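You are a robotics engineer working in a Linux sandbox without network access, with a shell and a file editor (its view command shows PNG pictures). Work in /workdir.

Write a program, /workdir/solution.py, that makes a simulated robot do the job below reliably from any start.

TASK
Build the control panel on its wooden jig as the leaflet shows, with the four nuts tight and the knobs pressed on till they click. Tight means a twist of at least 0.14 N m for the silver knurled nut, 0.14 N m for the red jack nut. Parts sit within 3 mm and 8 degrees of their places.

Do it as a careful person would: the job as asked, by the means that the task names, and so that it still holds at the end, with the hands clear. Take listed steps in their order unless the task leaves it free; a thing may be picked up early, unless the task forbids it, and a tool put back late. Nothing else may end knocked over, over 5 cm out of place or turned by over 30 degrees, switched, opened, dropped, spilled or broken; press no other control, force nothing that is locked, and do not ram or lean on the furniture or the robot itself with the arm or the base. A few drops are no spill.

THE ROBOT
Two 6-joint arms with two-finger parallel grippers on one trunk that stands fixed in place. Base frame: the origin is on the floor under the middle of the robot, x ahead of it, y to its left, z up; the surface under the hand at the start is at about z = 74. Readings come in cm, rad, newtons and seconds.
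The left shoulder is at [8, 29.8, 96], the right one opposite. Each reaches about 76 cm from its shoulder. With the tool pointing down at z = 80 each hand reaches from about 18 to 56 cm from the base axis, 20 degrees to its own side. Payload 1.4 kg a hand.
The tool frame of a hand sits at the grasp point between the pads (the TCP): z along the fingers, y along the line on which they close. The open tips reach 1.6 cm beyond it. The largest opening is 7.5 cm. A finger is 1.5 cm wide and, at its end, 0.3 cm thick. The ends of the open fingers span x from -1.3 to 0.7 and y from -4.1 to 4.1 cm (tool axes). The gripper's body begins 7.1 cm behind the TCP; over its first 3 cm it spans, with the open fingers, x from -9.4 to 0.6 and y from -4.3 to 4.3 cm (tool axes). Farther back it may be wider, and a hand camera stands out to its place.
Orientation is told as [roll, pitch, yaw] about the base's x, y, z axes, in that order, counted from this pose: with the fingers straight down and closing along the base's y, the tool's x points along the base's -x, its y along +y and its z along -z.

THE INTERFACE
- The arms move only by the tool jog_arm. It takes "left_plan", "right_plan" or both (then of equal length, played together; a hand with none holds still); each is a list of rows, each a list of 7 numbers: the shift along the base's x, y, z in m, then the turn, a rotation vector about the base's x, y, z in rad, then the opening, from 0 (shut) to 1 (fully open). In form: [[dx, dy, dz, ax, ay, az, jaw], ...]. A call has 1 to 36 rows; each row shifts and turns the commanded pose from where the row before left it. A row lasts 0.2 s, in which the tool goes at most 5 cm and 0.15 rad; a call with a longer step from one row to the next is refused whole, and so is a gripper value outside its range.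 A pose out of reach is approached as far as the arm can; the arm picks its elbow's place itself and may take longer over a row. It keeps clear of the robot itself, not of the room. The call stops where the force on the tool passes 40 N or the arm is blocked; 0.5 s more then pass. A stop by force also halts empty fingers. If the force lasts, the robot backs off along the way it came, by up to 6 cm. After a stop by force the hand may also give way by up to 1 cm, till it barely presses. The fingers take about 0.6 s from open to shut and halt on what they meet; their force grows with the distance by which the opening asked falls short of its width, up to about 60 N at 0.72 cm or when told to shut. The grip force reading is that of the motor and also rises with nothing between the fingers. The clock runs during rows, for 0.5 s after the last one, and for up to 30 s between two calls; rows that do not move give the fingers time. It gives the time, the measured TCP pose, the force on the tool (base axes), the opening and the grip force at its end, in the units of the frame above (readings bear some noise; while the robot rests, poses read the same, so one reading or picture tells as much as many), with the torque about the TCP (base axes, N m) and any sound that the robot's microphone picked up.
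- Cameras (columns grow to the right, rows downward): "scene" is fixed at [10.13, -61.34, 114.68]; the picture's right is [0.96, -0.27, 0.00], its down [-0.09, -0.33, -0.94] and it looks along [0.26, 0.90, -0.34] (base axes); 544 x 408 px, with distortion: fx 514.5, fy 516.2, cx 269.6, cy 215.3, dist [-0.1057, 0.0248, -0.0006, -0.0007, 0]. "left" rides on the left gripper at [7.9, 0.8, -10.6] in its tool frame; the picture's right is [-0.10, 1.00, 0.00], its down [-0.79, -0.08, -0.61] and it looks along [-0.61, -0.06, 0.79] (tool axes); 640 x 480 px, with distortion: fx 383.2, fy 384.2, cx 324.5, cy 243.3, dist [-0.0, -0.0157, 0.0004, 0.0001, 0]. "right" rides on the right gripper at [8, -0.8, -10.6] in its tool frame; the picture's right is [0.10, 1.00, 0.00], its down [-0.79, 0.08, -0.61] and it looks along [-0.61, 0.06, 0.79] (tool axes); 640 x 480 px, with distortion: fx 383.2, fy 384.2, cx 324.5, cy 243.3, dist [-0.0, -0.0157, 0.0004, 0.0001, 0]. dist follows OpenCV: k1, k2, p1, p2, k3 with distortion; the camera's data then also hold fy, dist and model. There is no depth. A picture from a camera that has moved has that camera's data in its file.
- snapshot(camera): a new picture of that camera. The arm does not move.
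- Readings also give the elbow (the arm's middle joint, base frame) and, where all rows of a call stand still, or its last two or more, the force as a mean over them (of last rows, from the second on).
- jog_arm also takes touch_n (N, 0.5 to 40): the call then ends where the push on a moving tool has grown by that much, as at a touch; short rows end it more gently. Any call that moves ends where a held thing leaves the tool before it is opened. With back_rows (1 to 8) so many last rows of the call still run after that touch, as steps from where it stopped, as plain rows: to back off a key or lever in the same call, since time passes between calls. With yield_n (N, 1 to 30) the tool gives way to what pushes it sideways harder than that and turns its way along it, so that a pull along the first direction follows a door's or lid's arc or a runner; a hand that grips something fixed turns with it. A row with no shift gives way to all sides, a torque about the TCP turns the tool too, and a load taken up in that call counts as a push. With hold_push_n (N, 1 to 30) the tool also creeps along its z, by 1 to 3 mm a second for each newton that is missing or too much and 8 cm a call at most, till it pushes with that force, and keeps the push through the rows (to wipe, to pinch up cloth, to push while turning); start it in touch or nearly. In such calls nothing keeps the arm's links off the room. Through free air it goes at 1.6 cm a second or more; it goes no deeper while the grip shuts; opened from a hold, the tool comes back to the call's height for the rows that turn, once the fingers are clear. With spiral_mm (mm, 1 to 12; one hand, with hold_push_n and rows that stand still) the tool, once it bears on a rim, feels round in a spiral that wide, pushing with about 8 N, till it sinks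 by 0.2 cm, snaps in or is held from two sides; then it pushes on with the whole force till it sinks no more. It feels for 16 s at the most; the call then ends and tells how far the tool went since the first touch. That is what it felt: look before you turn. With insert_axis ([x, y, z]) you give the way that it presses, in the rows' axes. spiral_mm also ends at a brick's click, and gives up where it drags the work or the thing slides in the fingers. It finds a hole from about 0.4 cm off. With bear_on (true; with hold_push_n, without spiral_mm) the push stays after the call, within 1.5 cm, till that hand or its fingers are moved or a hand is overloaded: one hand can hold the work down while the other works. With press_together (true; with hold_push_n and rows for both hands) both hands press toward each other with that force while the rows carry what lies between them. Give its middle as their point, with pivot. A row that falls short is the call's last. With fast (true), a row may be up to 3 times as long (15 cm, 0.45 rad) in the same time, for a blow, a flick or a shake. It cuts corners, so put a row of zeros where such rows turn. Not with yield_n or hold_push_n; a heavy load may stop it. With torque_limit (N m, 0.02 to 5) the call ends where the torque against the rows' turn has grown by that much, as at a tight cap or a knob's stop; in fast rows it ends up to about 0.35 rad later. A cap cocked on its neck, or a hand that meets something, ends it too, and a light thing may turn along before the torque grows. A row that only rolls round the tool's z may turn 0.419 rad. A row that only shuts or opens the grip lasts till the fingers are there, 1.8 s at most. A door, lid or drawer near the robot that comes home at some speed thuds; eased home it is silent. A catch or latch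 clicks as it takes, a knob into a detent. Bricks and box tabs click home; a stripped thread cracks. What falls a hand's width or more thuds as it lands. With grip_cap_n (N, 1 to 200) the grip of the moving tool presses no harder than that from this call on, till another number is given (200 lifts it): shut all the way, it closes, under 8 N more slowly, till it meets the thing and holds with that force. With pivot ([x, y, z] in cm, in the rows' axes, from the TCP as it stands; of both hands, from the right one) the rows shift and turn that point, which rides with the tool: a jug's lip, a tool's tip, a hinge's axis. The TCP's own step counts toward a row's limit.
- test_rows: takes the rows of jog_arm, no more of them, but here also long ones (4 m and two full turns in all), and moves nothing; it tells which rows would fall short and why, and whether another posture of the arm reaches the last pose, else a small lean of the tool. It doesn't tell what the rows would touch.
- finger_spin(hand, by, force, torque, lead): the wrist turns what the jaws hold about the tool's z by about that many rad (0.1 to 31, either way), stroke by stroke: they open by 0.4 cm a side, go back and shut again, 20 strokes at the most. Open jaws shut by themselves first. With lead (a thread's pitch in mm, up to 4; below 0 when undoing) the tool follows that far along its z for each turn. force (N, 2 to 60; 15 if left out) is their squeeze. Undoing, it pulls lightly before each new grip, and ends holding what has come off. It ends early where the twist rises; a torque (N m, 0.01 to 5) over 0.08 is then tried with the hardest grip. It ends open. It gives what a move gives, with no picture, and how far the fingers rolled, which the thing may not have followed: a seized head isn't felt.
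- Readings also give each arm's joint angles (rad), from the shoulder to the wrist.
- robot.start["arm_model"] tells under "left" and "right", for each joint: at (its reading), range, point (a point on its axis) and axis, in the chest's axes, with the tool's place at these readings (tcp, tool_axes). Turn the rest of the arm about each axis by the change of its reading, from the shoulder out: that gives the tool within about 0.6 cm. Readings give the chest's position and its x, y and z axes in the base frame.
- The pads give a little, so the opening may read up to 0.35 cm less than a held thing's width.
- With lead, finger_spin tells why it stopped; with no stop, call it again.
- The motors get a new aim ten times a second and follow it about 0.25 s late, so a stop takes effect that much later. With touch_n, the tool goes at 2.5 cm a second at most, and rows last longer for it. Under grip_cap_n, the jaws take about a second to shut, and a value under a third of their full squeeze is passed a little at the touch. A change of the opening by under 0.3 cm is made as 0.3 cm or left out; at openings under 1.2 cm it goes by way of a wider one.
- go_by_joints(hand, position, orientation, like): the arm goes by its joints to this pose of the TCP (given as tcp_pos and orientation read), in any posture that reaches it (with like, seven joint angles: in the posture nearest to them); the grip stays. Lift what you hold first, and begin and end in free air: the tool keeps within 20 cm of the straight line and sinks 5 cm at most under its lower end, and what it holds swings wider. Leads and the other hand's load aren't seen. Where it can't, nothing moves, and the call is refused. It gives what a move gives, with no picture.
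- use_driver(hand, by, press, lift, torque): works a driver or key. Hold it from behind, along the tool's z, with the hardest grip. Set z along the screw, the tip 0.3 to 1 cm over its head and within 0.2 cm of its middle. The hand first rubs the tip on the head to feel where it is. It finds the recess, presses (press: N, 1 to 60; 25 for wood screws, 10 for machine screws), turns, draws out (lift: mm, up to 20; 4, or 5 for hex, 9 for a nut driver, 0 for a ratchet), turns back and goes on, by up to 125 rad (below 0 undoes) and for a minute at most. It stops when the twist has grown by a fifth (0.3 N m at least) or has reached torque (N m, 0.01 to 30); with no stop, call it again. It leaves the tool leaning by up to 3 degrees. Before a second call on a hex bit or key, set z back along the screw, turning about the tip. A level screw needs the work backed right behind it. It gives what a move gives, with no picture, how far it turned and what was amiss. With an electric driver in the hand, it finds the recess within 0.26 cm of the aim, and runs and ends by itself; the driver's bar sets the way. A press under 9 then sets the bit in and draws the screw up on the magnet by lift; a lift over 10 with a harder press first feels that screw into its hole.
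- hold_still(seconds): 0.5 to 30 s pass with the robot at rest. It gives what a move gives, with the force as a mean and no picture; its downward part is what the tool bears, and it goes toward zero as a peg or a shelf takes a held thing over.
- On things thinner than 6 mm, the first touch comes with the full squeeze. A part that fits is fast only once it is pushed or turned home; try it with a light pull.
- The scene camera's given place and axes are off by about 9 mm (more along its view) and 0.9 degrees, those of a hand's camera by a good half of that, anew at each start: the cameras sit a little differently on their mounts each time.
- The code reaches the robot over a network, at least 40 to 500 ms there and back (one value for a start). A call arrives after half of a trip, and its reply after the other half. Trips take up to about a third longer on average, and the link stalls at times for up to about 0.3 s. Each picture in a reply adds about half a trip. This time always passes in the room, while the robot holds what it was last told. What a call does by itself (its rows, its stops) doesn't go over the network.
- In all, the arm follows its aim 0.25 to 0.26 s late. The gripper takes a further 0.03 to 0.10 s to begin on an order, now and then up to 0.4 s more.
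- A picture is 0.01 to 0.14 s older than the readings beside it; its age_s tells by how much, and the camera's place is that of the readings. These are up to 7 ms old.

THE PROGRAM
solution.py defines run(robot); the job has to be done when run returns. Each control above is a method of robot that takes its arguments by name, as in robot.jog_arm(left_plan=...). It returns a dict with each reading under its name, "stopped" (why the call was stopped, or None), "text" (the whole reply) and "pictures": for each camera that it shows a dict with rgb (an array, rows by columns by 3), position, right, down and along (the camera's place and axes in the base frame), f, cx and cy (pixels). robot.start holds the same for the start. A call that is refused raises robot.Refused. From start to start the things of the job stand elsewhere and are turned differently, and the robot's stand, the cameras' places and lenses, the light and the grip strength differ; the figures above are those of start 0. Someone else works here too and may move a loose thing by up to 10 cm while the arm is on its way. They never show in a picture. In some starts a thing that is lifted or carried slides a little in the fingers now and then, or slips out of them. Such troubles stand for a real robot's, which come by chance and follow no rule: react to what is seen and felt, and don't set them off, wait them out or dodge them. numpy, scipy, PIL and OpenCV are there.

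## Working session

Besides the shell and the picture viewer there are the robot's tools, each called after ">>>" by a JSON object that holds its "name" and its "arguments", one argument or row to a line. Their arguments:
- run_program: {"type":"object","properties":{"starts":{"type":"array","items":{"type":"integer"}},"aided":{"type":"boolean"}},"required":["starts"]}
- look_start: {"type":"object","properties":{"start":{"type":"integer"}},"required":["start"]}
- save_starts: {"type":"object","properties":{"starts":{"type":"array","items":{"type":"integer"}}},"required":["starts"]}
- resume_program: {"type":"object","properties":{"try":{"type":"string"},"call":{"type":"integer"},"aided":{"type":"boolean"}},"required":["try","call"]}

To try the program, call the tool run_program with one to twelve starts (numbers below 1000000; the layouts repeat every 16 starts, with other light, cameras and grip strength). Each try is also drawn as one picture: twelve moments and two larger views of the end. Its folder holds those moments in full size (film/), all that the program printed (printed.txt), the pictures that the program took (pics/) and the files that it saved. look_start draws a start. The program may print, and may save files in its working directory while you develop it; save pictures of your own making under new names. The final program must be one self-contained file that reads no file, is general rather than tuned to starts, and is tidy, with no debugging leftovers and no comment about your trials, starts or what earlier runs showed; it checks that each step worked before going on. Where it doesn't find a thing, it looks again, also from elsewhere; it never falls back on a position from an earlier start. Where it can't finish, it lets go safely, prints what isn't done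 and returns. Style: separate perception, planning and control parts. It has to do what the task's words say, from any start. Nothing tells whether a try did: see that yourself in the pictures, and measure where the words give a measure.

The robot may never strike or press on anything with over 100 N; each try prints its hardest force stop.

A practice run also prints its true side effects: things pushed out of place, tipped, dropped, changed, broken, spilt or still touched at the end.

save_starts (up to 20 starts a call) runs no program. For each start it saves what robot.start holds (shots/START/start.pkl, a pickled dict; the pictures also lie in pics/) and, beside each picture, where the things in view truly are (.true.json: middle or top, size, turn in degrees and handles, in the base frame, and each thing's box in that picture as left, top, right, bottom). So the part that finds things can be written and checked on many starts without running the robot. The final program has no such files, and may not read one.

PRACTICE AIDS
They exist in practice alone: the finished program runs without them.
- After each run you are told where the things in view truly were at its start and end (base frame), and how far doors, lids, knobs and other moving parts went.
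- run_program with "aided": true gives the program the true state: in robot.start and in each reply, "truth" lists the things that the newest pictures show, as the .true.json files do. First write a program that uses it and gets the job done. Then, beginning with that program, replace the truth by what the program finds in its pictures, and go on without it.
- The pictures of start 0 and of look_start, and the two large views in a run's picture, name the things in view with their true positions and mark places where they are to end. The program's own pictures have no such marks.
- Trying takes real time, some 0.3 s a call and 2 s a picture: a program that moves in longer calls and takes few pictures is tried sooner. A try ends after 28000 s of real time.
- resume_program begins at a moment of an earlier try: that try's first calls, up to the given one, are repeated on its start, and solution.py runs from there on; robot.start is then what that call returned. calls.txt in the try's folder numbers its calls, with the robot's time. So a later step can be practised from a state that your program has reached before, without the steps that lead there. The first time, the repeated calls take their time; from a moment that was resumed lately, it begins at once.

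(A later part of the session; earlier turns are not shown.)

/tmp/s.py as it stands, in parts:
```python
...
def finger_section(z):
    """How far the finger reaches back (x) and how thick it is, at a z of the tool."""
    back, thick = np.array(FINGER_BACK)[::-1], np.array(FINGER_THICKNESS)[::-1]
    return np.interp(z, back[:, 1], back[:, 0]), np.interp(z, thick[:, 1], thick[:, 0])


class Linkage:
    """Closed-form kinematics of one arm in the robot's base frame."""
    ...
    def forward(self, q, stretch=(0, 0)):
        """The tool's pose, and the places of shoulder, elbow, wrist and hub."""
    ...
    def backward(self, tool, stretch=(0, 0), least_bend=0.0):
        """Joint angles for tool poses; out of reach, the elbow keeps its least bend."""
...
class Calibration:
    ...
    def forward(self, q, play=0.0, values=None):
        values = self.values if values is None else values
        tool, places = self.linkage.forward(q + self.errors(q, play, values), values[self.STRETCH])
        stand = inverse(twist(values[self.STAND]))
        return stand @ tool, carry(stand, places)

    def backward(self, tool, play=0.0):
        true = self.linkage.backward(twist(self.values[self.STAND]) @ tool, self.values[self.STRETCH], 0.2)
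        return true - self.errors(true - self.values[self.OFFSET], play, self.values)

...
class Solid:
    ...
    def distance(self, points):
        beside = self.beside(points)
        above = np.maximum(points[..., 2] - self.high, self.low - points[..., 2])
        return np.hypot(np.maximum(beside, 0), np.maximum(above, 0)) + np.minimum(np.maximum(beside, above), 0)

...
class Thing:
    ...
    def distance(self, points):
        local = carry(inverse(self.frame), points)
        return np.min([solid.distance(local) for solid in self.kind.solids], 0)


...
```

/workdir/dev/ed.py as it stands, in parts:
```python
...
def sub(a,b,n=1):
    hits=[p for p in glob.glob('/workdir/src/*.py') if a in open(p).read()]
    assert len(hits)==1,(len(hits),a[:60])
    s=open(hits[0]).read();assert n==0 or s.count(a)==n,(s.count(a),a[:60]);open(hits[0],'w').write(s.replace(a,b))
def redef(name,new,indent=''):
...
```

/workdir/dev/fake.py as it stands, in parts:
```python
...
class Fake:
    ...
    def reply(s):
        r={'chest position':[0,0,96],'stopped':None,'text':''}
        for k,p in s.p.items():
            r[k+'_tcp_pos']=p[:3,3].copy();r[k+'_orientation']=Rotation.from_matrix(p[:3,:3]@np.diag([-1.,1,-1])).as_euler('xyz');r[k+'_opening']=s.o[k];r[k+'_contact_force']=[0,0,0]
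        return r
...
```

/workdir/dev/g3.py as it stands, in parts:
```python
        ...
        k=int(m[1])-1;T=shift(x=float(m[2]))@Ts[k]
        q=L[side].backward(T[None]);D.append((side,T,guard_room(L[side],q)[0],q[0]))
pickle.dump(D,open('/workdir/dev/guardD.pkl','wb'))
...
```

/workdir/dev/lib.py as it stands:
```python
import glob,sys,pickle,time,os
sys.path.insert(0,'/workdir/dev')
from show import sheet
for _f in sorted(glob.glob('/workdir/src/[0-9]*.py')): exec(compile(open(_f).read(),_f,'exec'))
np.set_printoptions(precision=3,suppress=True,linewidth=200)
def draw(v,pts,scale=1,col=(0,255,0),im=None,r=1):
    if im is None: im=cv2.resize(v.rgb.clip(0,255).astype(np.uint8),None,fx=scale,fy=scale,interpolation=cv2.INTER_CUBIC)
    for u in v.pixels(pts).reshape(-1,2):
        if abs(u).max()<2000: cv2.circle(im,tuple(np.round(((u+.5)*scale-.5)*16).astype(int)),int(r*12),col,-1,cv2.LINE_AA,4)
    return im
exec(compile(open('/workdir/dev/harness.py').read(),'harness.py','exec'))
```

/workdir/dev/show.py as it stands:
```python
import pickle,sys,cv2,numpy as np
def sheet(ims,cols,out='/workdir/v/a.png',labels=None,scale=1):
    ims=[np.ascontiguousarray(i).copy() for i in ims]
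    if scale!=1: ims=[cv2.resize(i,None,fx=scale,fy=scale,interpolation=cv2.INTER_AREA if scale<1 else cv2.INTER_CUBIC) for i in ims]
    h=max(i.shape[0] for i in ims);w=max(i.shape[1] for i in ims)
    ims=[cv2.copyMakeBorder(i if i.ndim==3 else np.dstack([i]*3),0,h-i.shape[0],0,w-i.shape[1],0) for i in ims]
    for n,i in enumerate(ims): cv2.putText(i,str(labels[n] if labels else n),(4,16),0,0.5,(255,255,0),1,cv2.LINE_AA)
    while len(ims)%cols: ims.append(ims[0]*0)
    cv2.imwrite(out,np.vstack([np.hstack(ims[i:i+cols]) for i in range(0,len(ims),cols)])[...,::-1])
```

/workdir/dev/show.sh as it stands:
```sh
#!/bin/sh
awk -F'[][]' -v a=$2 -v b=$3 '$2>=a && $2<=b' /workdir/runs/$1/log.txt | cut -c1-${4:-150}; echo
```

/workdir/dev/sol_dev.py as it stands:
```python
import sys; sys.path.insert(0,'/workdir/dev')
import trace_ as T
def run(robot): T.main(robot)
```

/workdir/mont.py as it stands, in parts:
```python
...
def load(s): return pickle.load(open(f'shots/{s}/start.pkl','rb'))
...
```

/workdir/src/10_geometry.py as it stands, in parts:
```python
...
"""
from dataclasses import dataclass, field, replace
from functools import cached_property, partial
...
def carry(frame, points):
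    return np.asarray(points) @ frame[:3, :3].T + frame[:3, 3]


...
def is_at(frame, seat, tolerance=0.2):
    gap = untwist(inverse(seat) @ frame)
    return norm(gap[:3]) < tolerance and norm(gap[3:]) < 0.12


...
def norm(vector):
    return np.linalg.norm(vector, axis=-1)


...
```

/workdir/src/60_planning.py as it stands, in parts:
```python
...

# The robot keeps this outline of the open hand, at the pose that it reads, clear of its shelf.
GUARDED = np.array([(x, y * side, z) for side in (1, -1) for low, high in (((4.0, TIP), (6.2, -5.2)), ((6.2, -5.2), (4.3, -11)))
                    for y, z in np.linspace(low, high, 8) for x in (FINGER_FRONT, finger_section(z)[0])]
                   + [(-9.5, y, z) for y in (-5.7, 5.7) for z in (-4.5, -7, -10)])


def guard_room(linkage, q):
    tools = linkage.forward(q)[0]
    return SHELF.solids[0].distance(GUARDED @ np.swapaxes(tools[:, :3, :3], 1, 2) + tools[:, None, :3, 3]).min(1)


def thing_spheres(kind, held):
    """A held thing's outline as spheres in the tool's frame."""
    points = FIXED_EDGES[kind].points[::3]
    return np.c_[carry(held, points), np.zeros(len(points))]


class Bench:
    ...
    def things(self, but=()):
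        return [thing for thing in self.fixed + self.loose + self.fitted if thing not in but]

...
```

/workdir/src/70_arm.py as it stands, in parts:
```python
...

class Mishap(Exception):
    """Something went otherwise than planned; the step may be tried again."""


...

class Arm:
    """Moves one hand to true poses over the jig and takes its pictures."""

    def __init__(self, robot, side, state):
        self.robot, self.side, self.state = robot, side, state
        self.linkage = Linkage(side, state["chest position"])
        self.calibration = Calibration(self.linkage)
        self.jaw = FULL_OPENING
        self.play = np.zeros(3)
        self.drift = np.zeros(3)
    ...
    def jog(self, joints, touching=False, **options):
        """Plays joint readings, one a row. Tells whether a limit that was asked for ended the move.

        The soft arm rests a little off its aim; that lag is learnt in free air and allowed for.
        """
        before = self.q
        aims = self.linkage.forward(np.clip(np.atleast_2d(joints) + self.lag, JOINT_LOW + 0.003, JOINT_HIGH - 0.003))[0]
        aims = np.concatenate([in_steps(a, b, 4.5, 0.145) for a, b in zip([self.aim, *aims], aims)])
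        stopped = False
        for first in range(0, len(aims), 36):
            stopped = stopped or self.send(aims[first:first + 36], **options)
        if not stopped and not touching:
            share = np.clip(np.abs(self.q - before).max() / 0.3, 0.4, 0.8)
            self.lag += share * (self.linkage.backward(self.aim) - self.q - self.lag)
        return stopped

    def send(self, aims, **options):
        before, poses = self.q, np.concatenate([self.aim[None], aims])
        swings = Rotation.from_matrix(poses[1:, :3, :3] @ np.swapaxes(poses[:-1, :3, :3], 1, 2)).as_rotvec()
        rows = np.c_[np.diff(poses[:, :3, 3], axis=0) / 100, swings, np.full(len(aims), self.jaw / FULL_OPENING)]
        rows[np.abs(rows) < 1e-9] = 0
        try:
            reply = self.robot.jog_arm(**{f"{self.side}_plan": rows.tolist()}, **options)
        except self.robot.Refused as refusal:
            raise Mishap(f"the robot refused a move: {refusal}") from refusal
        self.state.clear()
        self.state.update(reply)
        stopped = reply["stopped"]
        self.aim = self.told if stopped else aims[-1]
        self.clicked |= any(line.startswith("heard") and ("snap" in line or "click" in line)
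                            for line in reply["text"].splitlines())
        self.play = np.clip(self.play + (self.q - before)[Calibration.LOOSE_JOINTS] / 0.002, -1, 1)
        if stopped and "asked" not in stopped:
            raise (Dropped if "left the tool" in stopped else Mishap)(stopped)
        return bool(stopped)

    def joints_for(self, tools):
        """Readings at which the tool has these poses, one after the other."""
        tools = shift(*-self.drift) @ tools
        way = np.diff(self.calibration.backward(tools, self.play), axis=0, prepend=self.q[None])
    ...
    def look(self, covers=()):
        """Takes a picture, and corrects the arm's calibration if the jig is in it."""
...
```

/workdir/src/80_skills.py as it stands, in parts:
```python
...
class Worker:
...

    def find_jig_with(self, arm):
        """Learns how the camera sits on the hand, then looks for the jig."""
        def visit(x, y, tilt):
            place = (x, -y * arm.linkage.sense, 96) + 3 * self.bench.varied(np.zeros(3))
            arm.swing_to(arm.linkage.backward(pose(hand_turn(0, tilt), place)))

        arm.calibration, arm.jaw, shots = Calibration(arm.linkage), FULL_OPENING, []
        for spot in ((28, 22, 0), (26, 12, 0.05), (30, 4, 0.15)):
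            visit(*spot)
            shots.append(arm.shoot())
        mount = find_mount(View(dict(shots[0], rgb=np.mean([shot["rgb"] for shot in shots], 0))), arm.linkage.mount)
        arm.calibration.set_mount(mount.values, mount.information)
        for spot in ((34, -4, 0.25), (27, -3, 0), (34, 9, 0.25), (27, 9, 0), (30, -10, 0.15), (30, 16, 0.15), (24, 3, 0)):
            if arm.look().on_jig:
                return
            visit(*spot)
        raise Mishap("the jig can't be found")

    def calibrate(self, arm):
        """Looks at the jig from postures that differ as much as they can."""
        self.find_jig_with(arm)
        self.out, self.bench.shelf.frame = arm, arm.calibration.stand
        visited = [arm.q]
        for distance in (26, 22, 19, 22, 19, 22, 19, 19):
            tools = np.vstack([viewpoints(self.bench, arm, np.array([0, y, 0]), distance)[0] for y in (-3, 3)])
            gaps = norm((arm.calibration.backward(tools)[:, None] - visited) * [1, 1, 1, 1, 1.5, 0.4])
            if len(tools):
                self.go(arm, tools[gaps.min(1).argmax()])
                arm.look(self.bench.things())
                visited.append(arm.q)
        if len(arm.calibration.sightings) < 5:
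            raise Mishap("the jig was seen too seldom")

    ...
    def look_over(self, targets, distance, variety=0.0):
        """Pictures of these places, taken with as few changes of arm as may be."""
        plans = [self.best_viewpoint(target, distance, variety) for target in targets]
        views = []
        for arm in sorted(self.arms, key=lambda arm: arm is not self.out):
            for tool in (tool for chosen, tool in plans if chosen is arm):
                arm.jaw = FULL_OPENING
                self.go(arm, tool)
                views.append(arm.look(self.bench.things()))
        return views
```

```bash
cd /workdir; cat > dev/g4.py <<'E'
from lib import *
from scipy.optimize import least_squares as lsq
D=pickle.load(open('/workdir/dev/guardD.pkl','rb'));L={s:Linkage(s,[0,0,96]) for s in('left','right')}
def seg(p,a,b):
    t=np.clip(((p-a)*(b-a)).sum(-1)/((b-a)**2).sum(-1),0,1);return norm(p-a-t[...,None]*(b-a))
if __name__=='__main__':
  for side,T,r,q in sorted(D,key=lambda d:d[3][1]):
    if r<.6: continue
    l=L[side];_,P=l.forward(q);cam=carry(T,[8,0,-10.7]);body=carry(T,[-4.4,0,-8.5])
    print(side[0],T[:3,3].round(1),'room %4.1f'%r,'camshelf %4.1f'%SHELF.solids[0].distance(cam),'camcol %4.1f'%seg(cam,l.root-[0,0,10],l.root),'camup %4.1f'%seg(cam,P[0],P[1]),'bodycol %4.1f'%seg(body,l.root-[0,0,10],l.root),'bodyup %4.1f'%seg(body,P[0],P[1]),'hubup %4.1f'%seg(P[3],P[0],P[1]),'tcpcol %4.1f'%seg(T[:3,3],l.root-[0,0,10],l.root),'q',q.round(2))
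E
cd dev; python g4.py | awk 'NR%2==0'
```

```text
l [18.8 32.3 87.1] room  0.8 camshelf  5.3 camcol  6.6 camup  7.3 bodycol 12.0 bodyup 10.1 hubup  9.7 tcpcol 13.0 q [-0.54 -0.97  2.82  0.88  1.12 -0.78]
l [15.7 25.2 91.7] room  4.0 camshelf 11.9 camcol  5.4 camup  5.1 bodycol 12.3 bodyup 10.5 hubup 13.8 tcpcol 10.8 q [ 0.29 -0.95  2.6   1.13  1.32 -0.57]
r [ 16.7 -29.7  92.5] room  4.8 camshelf 14.0 camcol  7.7 camup  6.9 bodycol 13.3 bodyup 11.6 hubup 15.3 tcpcol 10.7 q [-0.05 -0.82  2.52  1.18  1.36 -0.65]
r [ 17.2 -33.4  92.9] room  5.1 camshelf 13.7 camcol  9.3 camup  8.5 bodycol 13.9 bodyup 12.2 hubup 15.6 tcpcol 11.7 q [-0.45 -0.79  2.5   1.18  1.26 -0.87]
l [15.2 36.4 94.7] room  7.0 camshelf 15.4 camcol 10.8 camup  9.9 bodycol 14.3 bodyup 12.8 hubup 16.6 tcpcol 11.2 q [-0.8  -0.79  2.43  1.29  1.23 -1.  ]
r [ 21.4 -30.7  85.3] room  1.9 camshelf  4.5 camcol  5.9 camup  7.2 bodycol 15.0 bodyup 13.0 hubup 10.9 tcpcol 15.4 q [-0.2  -0.78  2.84  0.61  1.32 -0.46]
r [ 22.4 -28.7  94.3] room  8.2 camshelf 13.8 camcol  6.8 camup  5.5 bodycol 18.0 bodyup 16.3 hubup 17.9 tcpcol 16.4 q [-0.01 -0.75  2.47  0.94  1.41 -0.31]
r [ 22.4 -38.9  93. ] room  6.1 camshelf 10.6 camcol  9.2 camup  7.4 bodycol 18.3 bodyup 16.5 hubup 16.8 tcpcol 18.7 q [-0.27 -0.75  2.56  0.79  1.97  0.58]
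r [ 16.  -39.2  92. ] room  4.3 camshelf 11.3 camcol 11.3 camup  9.9 bodycol 14.4 bodyup 12.7 hubup 15.3 tcpcol 13.6 q [-1.05 -0.72  2.53  1.13  1.09 -1.15]
l [17.5 29.5 95.6] room  7.9 camshelf 15.0 camcol 13.1 camup 11.8 bodycol 14.6 bodyup 13.2 hubup 16.8 tcpcol 11.5 q [ 0.43 -0.71  2.38  1.41  2.08  1.43]
r [ 16.5 -32.2  96. ] room  8.3 camshelf 18.2 camcol 13.1 camup 11.7 bodycol 15.2 bodyup 13.7 hubup 17.8 tcpcol 10.7 q [-0.2  -0.71  2.34  1.37  1.79  0.99]
r [ 26.2 -28.4  89. ] room  7.7 camshelf  6.3 camcol  9.4 camup  8.4 bodycol 18.6 bodyup 16.7 hubup 14.8 tcpcol 20.3 q [ 0.26 -0.69  2.73  0.51  1.9   0.44]
l [17.3 41.  91.5] room  3.8 camshelf 11.8 camcol  8.1 camup  6.8 bodycol 16.9 bodyup 15.0 hubup 16.5 tcpcol 15.8 q [-0.66 -0.68  2.54  0.92  1.82  0.57]
r [ 17.5 -34.9  94.6] room  6.9 camshelf 13.2 camcol 13.3 camup 11.8 bodycol 14.5 bodyup 13.0 hubup 16.3 tcpcol 12.5 q [ 0.04 -0.66  2.42  1.37  2.14  1.52]
r [ 18.2 -30.4  89.4] room  1.7 camshelf 11.9 camcol  9.1 camup  8.2 bodycol 14.1 bodyup 12.2 hubup 14.7 tcpcol 12.2 q [-0.01 -0.65  2.58  1.03  1.4  -0.76]
r [ 16.1 -38.9  89.5] room  1.8 camshelf 10.7 camcol 11.7 camup 10.4 bodycol 14.4 bodyup 12.5 hubup 14.8 tcpcol 13.4 q [-0.6  -0.64  2.58  1.03  1.89  1.06]
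r [ 16.8 -26.5  95.9] room  8.2 camshelf 19.5 camcol 17.4 camup 16.2 bodycol 14.8 bodyup 13.2 hubup 17.7 tcpcol 11.3 q [ 0.48 -0.64  2.32  1.43  1.43 -1.4 ]
r [ 16.6 -25.6  95.9] room  8.2 camshelf 18.8 camcol 16.9 camup 15.7 bodycol 15.1 bodyup 13.5 hubup 17.9 tcpcol 11.5 q [ 0.32 -0.64  2.32  1.42  1.77  1.39]
l [17.1 28.3 94.4] room  6.7 camshelf 17.7 camcol 12.6 camup 11.1 bodycol 15.1 bodyup 13.4 hubup 17.5 tcpcol 11.2 q [ 0.03 -0.63  2.38  1.29  1.68  0.86]
l [20.7 36.6 86.2] room  3.1 camshelf  6.6 camcol  6.7 camup  6.2 bodycol 16.5 bodyup 14.5 hubup 13.5 tcpcol 16.1 q [-0.5  -0.63  2.74  0.64  1.39 -0.41]
l [17.  35.4 95.3] room  7.6 camshelf 18.8 camcol 20.2 camup 18.8 bodycol 14.0 bodyup 12.4 hubup 17.2 tcpcol 12.2 q [-0.28 -0.62  2.34  1.45  1.44 -1.82]
l [18.8 28.7 92.7] room  5.0 camshelf 15.0 camcol 13.7 camup 12.5 bodycol 15.1 bodyup 13.3 hubup 16.9 tcpcol 12.9 q [ 0.1  -0.61  2.44  1.21  1.34 -1.12]
r [ 22.3 -27.6  89.1] room  4.5 camshelf  9.6 camcol  8.8 camup  7.3 bodycol 17.2 bodyup 15.2 hubup 15.7 tcpcol 16.5 q [ 0.24 -0.61  2.61  0.8   1.81  0.59]
r [ 25.5 -28.   84.6] room  5.7 camshelf  3.0 camcol  7.0 camup  8.6 bodycol 18.5 bodyup 16.6 hubup 12.9 tcpcol 19.7 q [ 0.12 -0.6   2.85  0.3   1.59  0.03]
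r [ 14.4 -21.2  93.6] room  6.0 camshelf 17.4 camcol 16.7 camup 15.5 bodycol 14.3 bodyup 12.6 hubup 16.9 tcpcol 12.2 q [ 0.61 -0.6   2.4   1.31  1.68  1.33]
r [ 15.7 -37.2  94.4] room  6.7 camshelf 18.6 camcol 16.5 camup 15.3 bodycol 14.8 bodyup 13.1 hubup 17.4 tcpcol 12.1 q [-0.85 -0.6   2.37  1.34  1.67  1.26]
l [17.4 24.1 92. ] room  4.3 camshelf 14.7 camcol 13.2 camup 12.1 bodycol 15.1 bodyup 13.2 hubup 16.6 tcpcol 12.8 q [ 0.43 -0.6   2.46  1.17  1.76  1.05]
l [15.3 37.1 93.2] room  5.6 camshelf 16.9 camcol 12.4 camup 11.0 bodycol 15.1 bodyup 13.3 hubup 17.2 tcpcol 11.7 q [-0.81 -0.59  2.41  1.24  1.66  0.85]
l [17.7 25.4 95. ] room  7.4 camshelf 12.8 camcol 14.5 camup 12.8 bodycol 14.7 bodyup 13.1 hubup 16.4 tcpcol 12.6 q [-0.16 -0.58  2.38  1.46  0.94 -1.76]
r [ 19.4 -30.9  91.9] room  4.2 camshelf 17.5 camcol 19.0 camup 17.7 bodycol 13.5 bodyup 11.6 hubup 15.8 tcpcol 13.4 q [-0.38 -0.58  2.47  1.25  1.59  1.6 ]
r [ 17.5 -29.5  94.6] room  7.0 camshelf 18.8 camcol 14.5 camup 12.7 bodycol 15.3 bodyup 13.6 hubup 17.8 tcpcol 11.5 q [ 0.28 -0.57  2.36  1.32  1.52 -0.94]
r [ 25.5 -35.3  84. ] room  4.6 camshelf  2.1 camcol  7.5 camup  9.6 bodycol 18.9 bodyup 17.1 hubup 12.9 tcpcol 20.3 q [-0.28 -0.57  2.88  0.22  1.53 -0.05]
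l [18.7 26.8 94.5] room  6.8 camshelf 21.4 camcol 19.2 camup 17.6 bodycol 13.6 bodyup 11.8 hubup 16.3 tcpcol 13.1 q [ 0.87 -0.57  2.42  1.34  1.79 -1.31]
r [ 20.6 -19.9  90.7] room  3.0 camshelf 18.1 camcol 22.1 camup 20.7 bodycol 13.9 bodyup 11.9 hubup 14.1 tcpcol 17.7 q [ 0.05 -0.56  2.61  1.02  1.25  1.8 ]
r [ 19.6 -29.7  88.6] room  0.9 camshelf 10.2 camcol 14.4 camup 13.0 bodycol 14.3 bodyup 12.4 hubup 14.7 tcpcol 13.6 q [-0.06 -0.56  2.58  1.04  1.26 -1.3 ]
r [ 14.4 -34.3  89.7] room  2.1 camshelf 14.3 camcol  7.1 camup  5.7 bodycol 13.3 bodyup 11.4 hubup 14.8 tcpcol  9.4 q [-0.28 -0.55  2.55  1.13  1.56 -0.44]
l [19.5 39.5 88.4] room  0.8 camshelf 15.3 camcol 20.6 camup 19.2 bodycol 13.1 bodyup 11.1 hubup 12.8 tcpcol 16.5 q [-0.06 -0.55  2.68  0.96  1.84 -1.76]
r [ 25.6 -39.7  91.8] room  8.5 camshelf 10.8 camcol  9.5 camup  7.5 bodycol 21.9 bodyup 20.0 hubup 19.2 tcpcol 21.9 q [-0.45 -0.55  2.51  0.63  1.6   0.04]
l [23.7 18.6 86.6] room  3.6 camshelf  5.3 camcol  8.6 camup  8.1 bodycol 20.2 bodyup 18.2 hubup 15.5 tcpcol 21.1 q [ 0.56 -0.54  2.73  0.38  1.55 -0.03]
r [ 27.9 -28.4  89.5] room 10.3 camshelf  8.3 camcol  9.5 camup  7.7 bodycol 21.3 bodyup 19.3 hubup 17.8 tcpcol 22.0 q [ 0.05 -0.54  2.61  0.51  1.53 -0.07]
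r [ 19.1 -32.   93.7] room  6.0 camshelf 11.8 camcol 15.6 camup 13.8 bodycol 14.8 bodyup 13.2 hubup 16.4 tcpcol 13.3 q [-0.61 -0.53  2.41  1.39  0.97 -1.78]
r [ 18.6 -32.   93.3] room  5.6 camshelf 12.4 camcol 16.4 camup 14.6 bodycol 14.4 bodyup 12.7 hubup 16.3 tcpcol 12.8 q [ 0.23 -0.53  2.41  1.39  2.1   1.82]
r [ 16.4 -35.8  93.9] room  6.3 camshelf 19.4 camcol 16.2 camup 14.4 bodycol 14.7 bodyup 12.9 hubup 17.2 tcpcol 11.9 q [-0.94 -0.52  2.39  1.32  1.5   1.05]
r [ 20.7 -22.7  92.1] room  4.5 camshelf 17.9 camcol 23.5 camup 21.9 bodycol 14.7 bodyup 12.8 hubup 16.7 tcpcol 16.4 q [ 0.23 -0.52  2.44  1.22  1.57  2.06]
l [21.9 26.4 91.5] room  6.1 camshelf 13.6 camcol  8.2 camup  6.7 bodycol 18.8 bodyup 16.9 hubup 18.5 tcpcol 16.3 q [ 0.23 -0.51  2.45  0.95  1.67  0.35]
l [17.9 27.9 92.8] room  5.2 camshelf 17.5 camcol 13.8 camup 12.2 bodycol 15.3 bodyup 13.5 hubup 17.3 tcpcol 12.1 q [-0.11 -0.5   2.41  1.24  1.57  0.88]
r [ 16.9 -25.1  94.7] room  7.0 camshelf 21.1 camcol 17.6 camup 15.2 bodycol 14.0 bodyup 12.2 hubup 16.7 tcpcol 11.9 q [-0.24 -0.5   2.39  1.37  1.35  1.05]
r [ 16.5 -19.7  89.4] room  1.8 camshelf 12.7 camcol 21.1 camup 19.4 bodycol 13.8 bodyup 11.8 hubup 15.5 tcpcol 14.7 q [ 0.67 -0.48  2.51  1.17  1.72  1.95]
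r [ 17.9 -25.4  91.4] room  3.8 camshelf 16.6 camcol 14.9 camup 13.5 bodycol 15.0 bodyup 13.1 hubup 16.7 tcpcol 12.8 q [ 0.71 -0.47  2.45  1.18  1.6  -1.01]
l [18.5 39.4 89.3] room  1.6 camshelf 13.3 camcol 22.0 camup 20.3 bodycol 14.2 bodyup 12.2 hubup 15.6 tcpcol 15.6 q [-0.47 -0.47  2.52  1.13  1.49 -1.96]
l [20.9 22.1 89.7] room  2.6 camshelf 11.9 camcol  7.5 camup  5.8 bodycol 19.1 bodyup 17.1 hubup 18.1 tcpcol 16.9 q [ 0.49 -0.46  2.49  0.85  1.5  -0.26]
r [ 17.9 -35.5  89.5] room  1.8 camshelf 15.3 camcol 16.1 camup 14.9 bodycol 13.7 bodyup 11.7 hubup 14.9 tcpcol 13.1 q [ 0.09 -0.46  2.56  1.11  1.72 -1.17]
r [ 25.9 -24.8  89.2] room  7.8 camshelf  9.8 camcol  9.1 camup  7.2 bodycol 21.4 bodyup 19.4 hubup 18.8 tcpcol 20.6 q [ 0.24 -0.44  2.53  0.65  1.52 -0.13]
r [ 24.  -41.1  89.4] room  5.8 camshelf  9.8 camcol  9.4 camup  7.5 bodycol 21.8 bodyup 19.8 hubup 19.1 tcpcol 21.1 q [-0.56 -0.43  2.52  0.63  1.55 -0.05]
r [ 18.8 -32.2  91.1] room  3.4 camshelf 17.8 camcol 16.3 camup 14.8 bodycol 14.0 bodyup 12.0 hubup 15.7 tcpcol 13.0 q [-0.77 -0.42  2.5   1.19  1.35  1.07]
r [ 25.  -32.4  84.3] room  6.3 camshelf  4.9 camcol  7.9 camup  7.8 bodycol 19.8 bodyup 17.9 hubup 15.5 tcpcol 19.2 q [-0.15 -0.41  2.72  0.42  1.49 -0.17]
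l [17.9 32.1 90.5] room  2.8 camshelf 15.9 camcol 12.8 camup 11.3 bodycol 15.1 bodyup 13.2 hubup 16.6 tcpcol 12.1 q [-0.54 -0.4   2.47  1.15  1.5   0.8 ]
r [ 16.1 -26.1  95.5] room  7.8 camshelf 21.8 camcol 15.5 camup 11.4 bodycol 15.9 bodyup 14.0 hubup 18.3 tcpcol 10.8 q [ 0.87 -0.39  2.3   1.41  1.72 -0.68]
r [ 16.6 -23.   90.2] room  2.6 camshelf 16.1 camcol 14.3 camup 12.9 bodycol 15.1 bodyup 13.1 hubup 16.4 tcpcol 12.7 q [ 0.14 -0.38  2.48  1.14  1.45  0.91]
r [ 23.  -18.9  88.5] room  5.0 camshelf  9.7 camcol  9.7 camup  7.8 bodycol 21.6 bodyup 19.6 hubup 19.1 tcpcol 20.3 q [ 0.6  -0.38  2.51  0.66  1.66  0.23]
r [ 25.4 -20.2  83.2] room  4.5 camshelf  0.8 camcol 12.5 camup 14.1 bodycol 20.3 bodyup 18.6 hubup 14.7 tcpcol 21.9 q [ 0.68 -0.37  2.82  0.17  1.99  0.63]
r [ 14.9 -38.9  88.3] room  0.7 camshelf 13.2 camcol  7.9 camup  6.5 bodycol 16.6 bodyup 14.7 hubup 16.9 tcpcol 12.6 q [-0.94 -0.34  2.5   1.    1.56  0.41]
r [ 16.2 -26.9  94.3] room  6.6 camshelf 20.7 camcol 14.2 camup 10.2 bodycol 15.8 bodyup 13.9 hubup 18.1 tcpcol 10.6 q [ 0.77 -0.33  2.33  1.37  1.72 -0.58]
r [ 22.4 -18.2  85.4] room  2.4 camshelf  6.7 camcol  9.1 camup  7.8 bodycol 21.4 bodyup 19.4 hubup 17.8 tcpcol 20.2 q [ 0.63 -0.32  2.61  0.5   1.59  0.06]
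r [ 17.1 -31.2  94.5] room  6.8 camshelf 21.4 camcol 15.9 camup 11.8 bodycol 15.1 bodyup 13.2 hubup 17.5 tcpcol 11.2 q [ 0.55 -0.31  2.35  1.39  1.82 -0.7 ]
r [ 15.4 -24.3  92.4] room  4.7 camshelf 19.0 camcol 13.5 camup 10.3 bodycol 15.4 bodyup 13.5 hubup 17.4 tcpcol 11.0 q [ 1.06 -0.28  2.38  1.29  1.75 -0.61]
l [18.5 30.8 89.9] room  2.2 camshelf 16.8 camcol 14.6 camup 12.7 bodycol 14.6 bodyup 12.7 hubup 15.8 tcpcol 12.5 q [ 0.61 -0.26  2.5   1.14  1.85 -0.84]
l [17.  37.3 90.6] room  3.0 camshelf 16.0 camcol  8.7 camup  5.6 bodycol 18.5 bodyup 16.5 hubup 19.1 tcpcol 13.2 q [-0.54 -0.25  2.36  1.12  1.58 -0.09]
r [ 16.3 -31.9  91.4] room  3.7 camshelf 18.1 camcol 12.2 camup  9.0 bodycol 15.3 bodyup 13.3 hubup 17.2 tcpcol 10.5 q [-0.68 -0.24  2.41  1.26  1.4   0.53]
l [29.9 25.7 82.2] room  6.7 camshelf  1.9 camcol 12.5 camup 14.5 bodycol 22.8 bodyup 21.3 hubup 16.4 tcpcol 24.6 q [ 0.08 -0.24  2.81 -0.03  1.35 -0.31]
r [ 23.1 -40.1  80.7] room  2.9 camshelf  1.2 camcol 10.7 camup 12.5 bodycol 20.3 bodyup 19.2 hubup 15.4 tcpcol 20.5 q [-0.61 -0.22  2.78  0.21  1.36 -0.49]
r [ 22.8 -34.1  81.7] room  3.8 camshelf  4.3 camcol  7.2 camup  7.8 bodycol 19.6 bodyup 18.3 hubup 16.0 tcpcol 17.8 q [-0.24 -0.22  2.7   0.43  1.54 -0.12]
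l [30.4 29.1 81. ] room  6.6 camshelf  2.3 camcol 13.7 camup 16.2 bodycol 23.0 bodyup 21.7 hubup 16.7 tcpcol 24.9 q [-0.1  -0.15  2.81 -0.09  1.26 -0.45]
r [ 22.1 -29.1  86.1] room  4.1 camshelf 10.9 camcol  8.8 camup  6.9 bodycol 20.5 bodyup 18.6 hubup 19.3 tcpcol 16.1 q [-0.   -0.13  2.44  0.84  1.57  0.21]
l [22.3 25.6 78.6] room  3.1 camshelf  1.5 camcol  8.4 camup 10.8 bodycol 19.4 bodyup 19.2 hubup 15.9 tcpcol 18.4 q [ 0.24 -0.06  2.75  0.27  1.64  0.35]
r [ 24.9 -31.7  78.6] room  2.5 camshelf  0.5 camcol 14.3 camup 16.0 bodycol 20.0 bodyup 19.7 hubup 16.3 tcpcol 20.4 q [-0.13 -0.05  2.74  0.25  1.32 -0.87]
r [ 30.8 -30.9  79.2] room  6.5 camshelf  2.5 camcol 14.4 camup 17.7 bodycol 23.5 bodyup 22.8 hubup 17.4 tcpcol 25.7 q [-0.17 -0.03  2.81 -0.19  1.26 -0.46]
r [ 31.  -26.7  79.1] room  6.9 camshelf  2.5 camcol 13.3 camup 16.8 bodycol 24.0 bodyup 23.2 hubup 17.5 tcpcol 26.1 q [ 0.07 -0.02  2.82 -0.25  1.43 -0.21]
r [ 26.9 -28.5  77.8] room  3.6 camshelf  1.8 camcol 14.3 camup 17.4 bodycol 21.1 bodyup 21.0 hubup 16.5 tcpcol 22.5 q [-0.05 -0.01  2.79  0.03  1.24 -0.77]
r [ 29.7 -22.7  81.5] room  5.6 camshelf  3.2 camcol 20.8 camup 22.0 bodycol 23.7 bodyup 22.4 hubup 19.7 tcpcol 25.2 q [0.58 0.01 2.6  0.29 2.23 1.19]
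r [ 21.5 -27.1  81.2] room  4.3 camshelf  6.5 camcol  8.8 camup  7.7 bodycol 20.7 bodyup 19.8 hubup 19.2 tcpcol 16.5 q [0.13 0.06 2.51 0.64 1.56 0.14]
l [18.9 35.5 82.8] room  0.8 camshelf  8.8 camcol  8.4 camup  6.5 bodycol 19.8 bodyup 18.7 hubup 19.1 tcpcol 14.4 q [-0.33  0.07  2.47  0.79  1.6  -0.14]
r [ 26.8 -23.9  76. ] room  2.9 camshelf  1.8 camcol 13.6 camup 18.5 bodycol 21.1 bodyup 21.7 hubup 16.0 tcpcol 23.8 q [ 0.14  0.09  2.88 -0.27  1.23 -0.6 ]
r [ 29.6 -20.1  78.9] room  8.4 camshelf  1.7 camcol 14.9 camup 16.5 bodycol 26.4 bodyup 25.5 hubup 21.3 tcpcol 26.5 q [0.42 0.1  2.59 0.08 1.69 0.28]
r [ 27.5 -40.5  77.7] room  4.7 camshelf  3.1 camcol 13.9 camup 16.5 bodycol 24.7 bodyup 24.3 hubup 19.8 tcpcol 25.3 q [-0.42  0.1   2.67  0.01  1.72  0.37]
r [ 29.4 -26.6  77.8] room  7.4 camshelf  2.6 camcol 15.3 camup 17.3 bodycol 24.7 bodyup 24.3 hubup 20.3 tcpcol 25.0 q [0.18 0.12 2.62 0.11 1.76 0.56]
l [26.3 36.5 77.1] room  5.2 camshelf  0.9 camcol 16.1 camup 17.6 bodycol 23.1 bodyup 23.2 hubup 19.8 tcpcol 23.1 q [-0.28  0.15  2.61  0.23  1.42 -0.78]
r [ 28.9 -29.4  76.4] room  6.5 camshelf  3.1 camcol 15.2 camup 18.0 bodycol 24.0 bodyup 24.2 hubup 19.9 tcpcol 24.8 q [0.06 0.17 2.66 0.04 1.77 0.6 ]
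r [ 26.9 -25.   76.8] room  8.1 camshelf  0.8 camcol 12.5 camup 14.5 bodycol 24.4 bodyup 24.6 hubup 21.1 tcpcol 23.4 q [0.22 0.21 2.56 0.22 1.61 0.24]
r [ 27.3 -22.   76.2] room  7.5 camshelf  1.5 camcol 13.2 camup 15.4 bodycol 25.7 bodyup 26.0 hubup 22.3 tcpcol 24.8 q [0.35 0.27 2.52 0.2  1.59 0.1 ]
r [ 29.1 -11.6  76.2] room  8.3 camshelf  2.6 camcol 25.0 camup 25.7 bodycol 30.8 bodyup 30.6 hubup 26.4 tcpcol 31.1 q [0.67 0.41 2.28 0.3  1.77 0.93]
```

```bash
cd /workdir; cat dev/ed.py; cat dev/p3.py; cat dev/p4.py | head -40; cat > dev/g5.py <<'E'
from g4 import *
R=[]
for side,T,r,q in D:
    l=L[side];_,P=l.forward(q);cam=carry(T,[8,0,-10.7]);body=carry(T,[-4.4,0,-8.5])
    R.append((r,SHELF.solids[0].distance(cam)-3.2,seg(cam,P[0],P[1])-8.2,seg(body,P[0],P[1])-13.8))
R=np.array(R);m=R.min(1);print(np.histogram(m,[-9,-3,-2,-1,-.5,0,.3,.6,1,2,9]))
for k in np.argsort(-m)[:14]: print(D[k][0],D[k][1][:3,3].round(1),R[k].round(1),D[k][3].round(2))
E
cd dev; python g5.py
```

```text
import glob
def sub(a,b,n=1):
    hits=[p for p in glob.glob('/workdir/src/*.py') if a in open(p).read()]
    assert len(hits)==1,(len(hits),a[:60])
    s=open(hits[0]).read();assert n==0 or s.count(a)==n,(s.count(a),a[:60]);open(hits[0],'w').write(s.replace(a,b))
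def redef(name,new,indent=''):
    import re
    pat=re.compile(r'^'+indent+r'def '+name+r'\(.*?(?=^\n*(?:'+indent+r'(?:def |@)|[^\s])|\Z)',re.S|re.M)
    hits=[p for p in glob.glob('/workdir/src/*.py') if re.search(r'^'+indent+'def '+name+r'\(',open(p).read(),re.M)]
    assert len(hits)==1,(name,hits)
    L=open(hits[0]).read().split('\n');i=next(k for k,l in enumerate(L) if l.startswith(indent+'def '+name+'('));j=i+1
    while j<len(L) and (not L[j].strip() or L[j].startswith(indent+' ')): j+=1
    while not L[j-1].strip(): j-=1
    if not new.strip():
        while j<len(L) and not L[j].strip(): j+=1
    L[i:j]=new.strip('\n').split('\n') if new.strip() else [];open(hits[0],'w').write('\n'.join(L))
def method(name,new): redef(name,new,'    ')
from lib import *
def last(d):
    f=max(glob.glob(f'/workdir/runs/{d}/ck_*'),key=lambda x:int(x.split('_')[-1][:-4]));return pickle.load(open(f,'rb'))
def desc(p,th):
    if p is None: return '-'
    T=th.frame@p.grip;return f"{p.arm.side[0]}{p.cost:.1f}/y{p.grip[1,3]:.0f}/yaw{deg(np.arctan2(-p.grip[0,1],p.grip[1,1])):.0f}/t{np.degrees(np.arcsin(-p.grip[2,0])):.0f}{'s' if norm(p.way_out[:2])>.01 else ''}"
if __name__=='__main__':
  for s in(0,3,7,8,11,15):
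    b=last(f'019_start{s}');th=[t for t in b.bench.loose if t.kind is PLATE][0];print(s,th.place.round(1),Rotation.from_matrix(th.frame[:3,:3]).as_euler('ZXY',degrees=True).round(0))
    print('  direct',desc(plan_transfer(b.bench,b.arms,th,usual_grips(th),PLATE_SEAT,[b.bench.jig]),th))
    for x in(0,.8,1.4,1.9):
        g=lying(PLATE,REST_TOP+(x,0,0),0);t0=time.time();p=plan_transfer(b.bench,b.arms,th,hole_grips(),g);old=th.frame;d=desc(p,th)
        r=b.bench.room(g[None],thing_spheres(PLATE,shift(z=.1)),[th,b.bench.rest])[0]
        th.frame=g;print('  ',x,'room',r.round(1),d,[desc(plan_transfer(b.bench,[a],th,usual_grips(th),PLATE_SEAT,[b.bench.jig]),th) for a in b.arms],round(time.time()-t0,1));th.frame=old
from p3 import *
for s in(0,3,7,8,11,15):
    b=last(f'019_start{s}');b.bench.whim=0;th=[t for t in b.bench.loose if t.kind is PLATE][0];th.frame=settled(PLATE,th.frame);print(s,end=' ')
    for i in range(4):
        t0=time.time();p=plan_plate(b.bench,b.arms,th,PLATE_SEAT,[b.bench.jig]);print(desc(p,th),p and (p.goal[:3,3],deg(heading(p.goal))),round(time.time()-t0,1),end=' | ')
        if not p or p.final: break
        th.frame=p.goal
    b.bench.loose.remove(th);f=plan_put_down(b.bench,p.arm,PLATE,inverse(p.grip));print('put',f is not None and f[:3,3])
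(array([  8,  44,  92,  56, 180,  74,  18,   0,   0,   0]), array([-9. , -3. , -2. , -1. , -0.5,  0. ,  0.3,  0.6,  1. ,  2. ,  9. ]))
right [ 23.9 -28.1  81.1] [0.6 7.4 9.7 4.5] [ 0.47  0.    2.61  0.58  1.71 -1.2 ]
right [ 24.  -40.   79.1] [ 0.5  6.3 16.4  4.5] [-0.27 -0.01  2.7   0.42  1.62 -1.97]
right [ 23.9 -28.7  81.2] [0.5 8.  9.4 4.4] [-0.48  0.09  2.62  0.56  1.23  1.17]
right [ 23.5 -11.9  78.5] [ 0.5  9.9 17.6 10.6] [ 0.64  0.21  2.47  0.4   1.07 -1.44]
right [ 24.3 -19.7  80.9] [ 0.5  8.1 10.  10. ] [ 0.86  0.32  2.32  0.71  1.81 -0.84]
right [ 23.9 -31.2  76.6] [ 0.5  5.5 14.1  5. ] [ 0.08  0.08  2.74  0.33  1.46 -1.63]
right [ 23.4 -33.3  82.8] [2.2 0.7 0.5 3.3] [-0.15 -0.38  2.76  0.41  1.7   0.35]
left [24.1 25.1 76.8] [ 0.5  6.1 13.1  6.2] [ 0.34  0.1   2.69  0.32  1.4  -1.41]
right [ 23.7 -34.8  80. ] [ 0.5  9.9 15.3  3.5] [-0.23 -0.02  2.62  0.65  1.86  1.92]
right [ 24.4 -37.   81.2] [ 0.4  8.4 12.8  3.4] [ 0.11 -0.06  2.73  0.46  1.86 -1.64]
right [ 23.7 -30.7  82.5] [0.4 8.6 9.5 3.4] [ 0.43 -0.04  2.62  0.65  1.81 -1.23]
right [ 24.4 -20.3  79.6] [ 0.4  7.4 14.6  4.4] [ 0.07 -0.01  2.77  0.32  1.31  1.82]
right [ 24.9 -35.5  81. ] [ 0.4  8.8 11.1  6.1] [-0.59  0.06  2.55  0.58  1.46  1.23]
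left [24.1 37.6 79.9] [ 0.4  6.8 15.8  3.6] [-0.21 -0.06  2.68  0.53  1.54 -1.96]
```

```bash
cd /workdir; cat > dev/e6.py <<'E'
from ed import *
redef('guard_room','''
def guard_room(linkage, q):
    """How far the hand is from where the robot would stop it: at its shelf, or at its own upper arm."""
    tools, places = linkage.forward(q)
    points = GUARDED @ np.swapaxes(tools[:, :3, :3], 1, 2) + tools[:, None, :3, 3]
    to_shelf = SHELF.solids[0].distance(points)
    lumps, upper_arm = points[:, :2] - places[:, None, 0], (places[:, 1] - places[:, 0])[:, None]
    part = np.clip((lumps * upper_arm).sum(-1, keepdims=True) / UPPER_ARM ** 2, 0, 1)
    to_arm = norm(lumps - part * upper_arm) - [8.4, 13.8]
    return np.min([to_shelf.min(1), to_shelf[:, 0] - 3.2, to_arm.min(1)], 0)
''')
sub('''# The robot keeps this outline of the open hand, at the pose that it reads, clear of its shelf.
GUARDED = np.array([(x, y * side, z) for side in (1, -1) for low, high in (((4.0, TIP), (6.2, -5.2)), ((6.2, -5.2), (4.3, -11)))
                    for y, z in np.linspace(low, high, 8) for x in (FINGER_FRONT, finger_section(z)[0])]
                   + [(-9.5, y, z) for y in (-5.7, 5.7) for z in (-4.5, -7, -10)])
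''','''# What the robot keeps clear of itself, at the pose that it reads: camera, body and the open hand's outline.
GUARDED = np.array([(8.0, 0, -10.7), (-4.4, 0, -8.5)]
                   + [(-9.5, y, z) for y in (-5.7, 5.7) for z in (-4.5, -7, -10)]
                   + [(x, y * side, z) for side in (1, -1) for end in ((4.0, TIP), (4.3, -11))
                      for y, z in np.linspace((6.2, -5.2), end, 8) for x in (FINGER_FRONT, finger_section(z)[0])])
''')
sub('''class Arm:
''','''class OutOfReach(Mishap):
    """The arm has stopped short of its goal by itself."""


class Arm:
''')
sub('''            share = np.clip(np.abs(self.q - before).max() / 0.3, 0.4, 0.8)
            self.lag += share * (self.linkage.backward(self.aim) - self.q - self.lag)
''','''            lag = np.clip(self.linkage.backward(self.aim) - self.q, -MOST_LAG, MOST_LAG)
            self.aim = self.linkage.forward(self.q + lag)[0]
            self.lag += np.clip(np.abs(self.q - before).max() / 0.3, 0.4, 0.8) * (lag - self.lag)
''')
sub('''            raise (Dropped if "left the tool" in stopped else Mishap)(stopped)
''','''            raise (Dropped if "left the tool" in stopped else Mishap)(stopped)
        if "out of reach" in reply["text"]:
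            self.aim = self.linkage.forward(self.q + self.lag)[0]
            if not stopped and not is_at(self.aim, aims[-1], 0.8):
                raise OutOfReach(f"the {self.side} arm can't get where it should")
''')
sub('''class Mishap(Exception):''','''MOST_LAG = 0.03


class Mishap(Exception):''')
sub('''    def find_jig_with(self, arm):''','''    def look_from(self, arm, tool):
        """A picture from this pose, or from as near to it as the arm gets."""
        arm.jaw = FULL_OPENING
        with suppress(OutOfReach):
            self.go(arm, tool)
        return arm.look(self.bench.things())

    def find_jig_with(self, arm):''')
sub('''                self.go(arm, tools[gaps.min(1).argmax()])
                arm.look(self.bench.things())
''','''                self.look_from(arm, tools[gaps.min(1).argmax()])
''')
sub('''        views = []
        for arm in sorted(self.arms, key=lambda arm: arm is not self.out):
            for tool in (tool for chosen, tool in plans if chosen is arm):
                arm.jaw = FULL_OPENING
                self.go(arm, tool)
                views.append(arm.look(self.bench.things()))
        return views
''','''        plans = sorted((plan for plan in plans if plan[0]), key=lambda plan: plan[0] is not self.out)
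        return [self.look_from(arm, tool) for arm, tool in plans]
''')
sub('from dataclasses import','from contextlib import suppress\nfrom dataclasses import')
E
cd dev; python e6.py; cd ..; dev/show.sh 024_start119 340 362; dev/show.sh 024_start119 490 502;  dev/show.sh 024_start119 680 690; dev/show.sh 024_start115 510 526
```

```text
[341]   stroke 3.30/3.32 F(1 -0 5) M0.03 o1.70
[346]   stroke 3.30/3.32 F(2 0 3) M0.03 o1.67
[350] STOP stopped in row 7 (right hand): the torque grew by the amount asked; the commanded pose is now the measured one
[350]   stroke 0.72/3.32 F(1 1 1) M0.00 o1.63
[354]  shut F(0 0 1) M0.03 o0.44
[355]  shut F(-0 0 1) M0.01 o0.44
[355] MISHAP the nut isn't on its thread
[359]  seated 0.90 (0.07 -0.06 -0.15)(1 1 0) jig 1 err(-0.0 0.0 -0.1)
[361]  seated 0.79 (0.04 -0.02 -0.15)(0 1 -0) jig 1 err(-0.1 0.1 -0.1)

[490]   stroke 3.30/3.32 F(2 0 1) M0.04 o1.67
[494] STOP stopped in row 10 (right hand): the torque grew by the amount asked; the commanded pose is now the measured on
[494]   stroke 1.13/3.32 F(0 0 2) M0.05 o1.63
[498]  shut F(-0 0 -0) M0.00 o0.48
[499]  shut F(-1 -0 -0) M-0.02 o0.48
[499] MISHAP the nut isn't on its thread

[683] STOP stopped in row 10 (right hand): the torque grew by the amount asked; the commanded pose is now the measured on
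[683]   stroke 1.11/3.32 F(1 2 1) M0.02 o1.63
[687]  shut F(1 1 0) M-0.03 o0.44
[688]  shut F(1 1 -0) M-0.02 o0.44
[688] MISHAP the nut isn't on its thread

[513]   stroke 3.30/3.32 F(-1 -1 -1) M0.04 o1.67
[518] STOP stopped in row 9 (right hand): the torque grew by the amount asked; the commanded pose is now the measured one
[518]   stroke 1.01/3.32 F(0 1 1) M-0.02 o1.64
[522]  shut F(1 2 2) M-0.02 o0.47
[523]  shut F(1 2 2) M-0.01 o0.47
[523] MISHAP the nut isn't on its thread
```

```bash
cd /workdir; cp dev/sol_dev.py solution.py; dev/show.sh 024_start115 170 230 170; dev/show.sh 024_start116 425 442
```

```text
[172]   load z-0.70 (0.07 0.06 0.10)(0 -0 -0) F(2 0 4) M0.01 o1.86
[175]  seated 0.85 (0.01 0.02 0.11)(-0 -0 -0) jig 1 err(-0.1 -0.1 0.2)-0
[175] STEP 4 cpu 22
[175] relay plate (-7.2 -4.6 -1.7) right cost 1.5 yaw 5 tilt 3 out(0.0 0.0 4.5)
[177]  again 0.93 (0.03 -0.02 -0.06) jig 1 err(0.0 0.0 -0.1)0
[180]  down (0.05 -0.00 -0.03) F(-2 1 1) M0.00 o4.15
[181]  shut F(1 0 4) M0.00 o0.00
[182]  shut F(1 0 4) M0.02 o0.00
[183] MISHAP the fingers missed the plate
[186]  seated 0.15 (-0.00 -0.00 0.34)(1 0 -1) jig 1 err(7.9 5.6 3.1)-4
[188]  seated 0.20 (0.03 -0.00 0.55)(0 0 0) jig 1 err(7.9 5.6 3.4)-3
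[190]  seated 0.15 (-0.04 0.01 0.26)(1 -0 -1) jig 1 err(7.9 5.6 3.1)-4
[216] survey pla(-7 -6) sil(-15 -13) red(-9 8) sil(9 4) kno(-15 -18) sil(-14 11) kno(5 -20) kno(8 9)
[216] relay plate (-7.0 -5.6 -1.7) right cost 1.5 yaw 3 tilt 4 out(0.0 0.0 4.5)
[219]  again 0.97 (0.05 -0.02 -0.07) jig 1 err(0.0 -0.0 -0.0)0
[223]  down (0.01 -0.00 0.08) F(-0 -1 1) M-0.02 o4.09
[224]  shut F(1 0 1) M0.00 o0.00
[225]  shut F(1 -0 1) M-0.03 o0.00
[226] MISHAP the fingers missed the plate
[229]  seated 0.21 (-0.04 -0.02 0.45)(-1 -0 -2) jig 1 err(7.9 5.7 3.2)-5

[429]  seated 0.72 (0.04 -0.05 0.05)(0 1 -0) jig 1 err(0.0 0.0 0.0)
[429] STEP 7 cpu 43
[429] relay silver nut (-5.1 -8.1 -2.5) left cost 2.0 yaw -170 tilt -5 out(0.0 0.0 4.5)
[433]  again 0.87 (-0.00 0.01 0.00) jig 1 err(0.0 -0.0 0.0)
[437]  down (-0.00 0.51 0.99) F(-10 5 32) M-0.11 o2.94
[438]  shut F(-9 1 30) M-0.02 o0.00
[439]  shut F(-8 2 30) M0.01 o0.00
[440] MISHAP the fingers missed the silver nut
```

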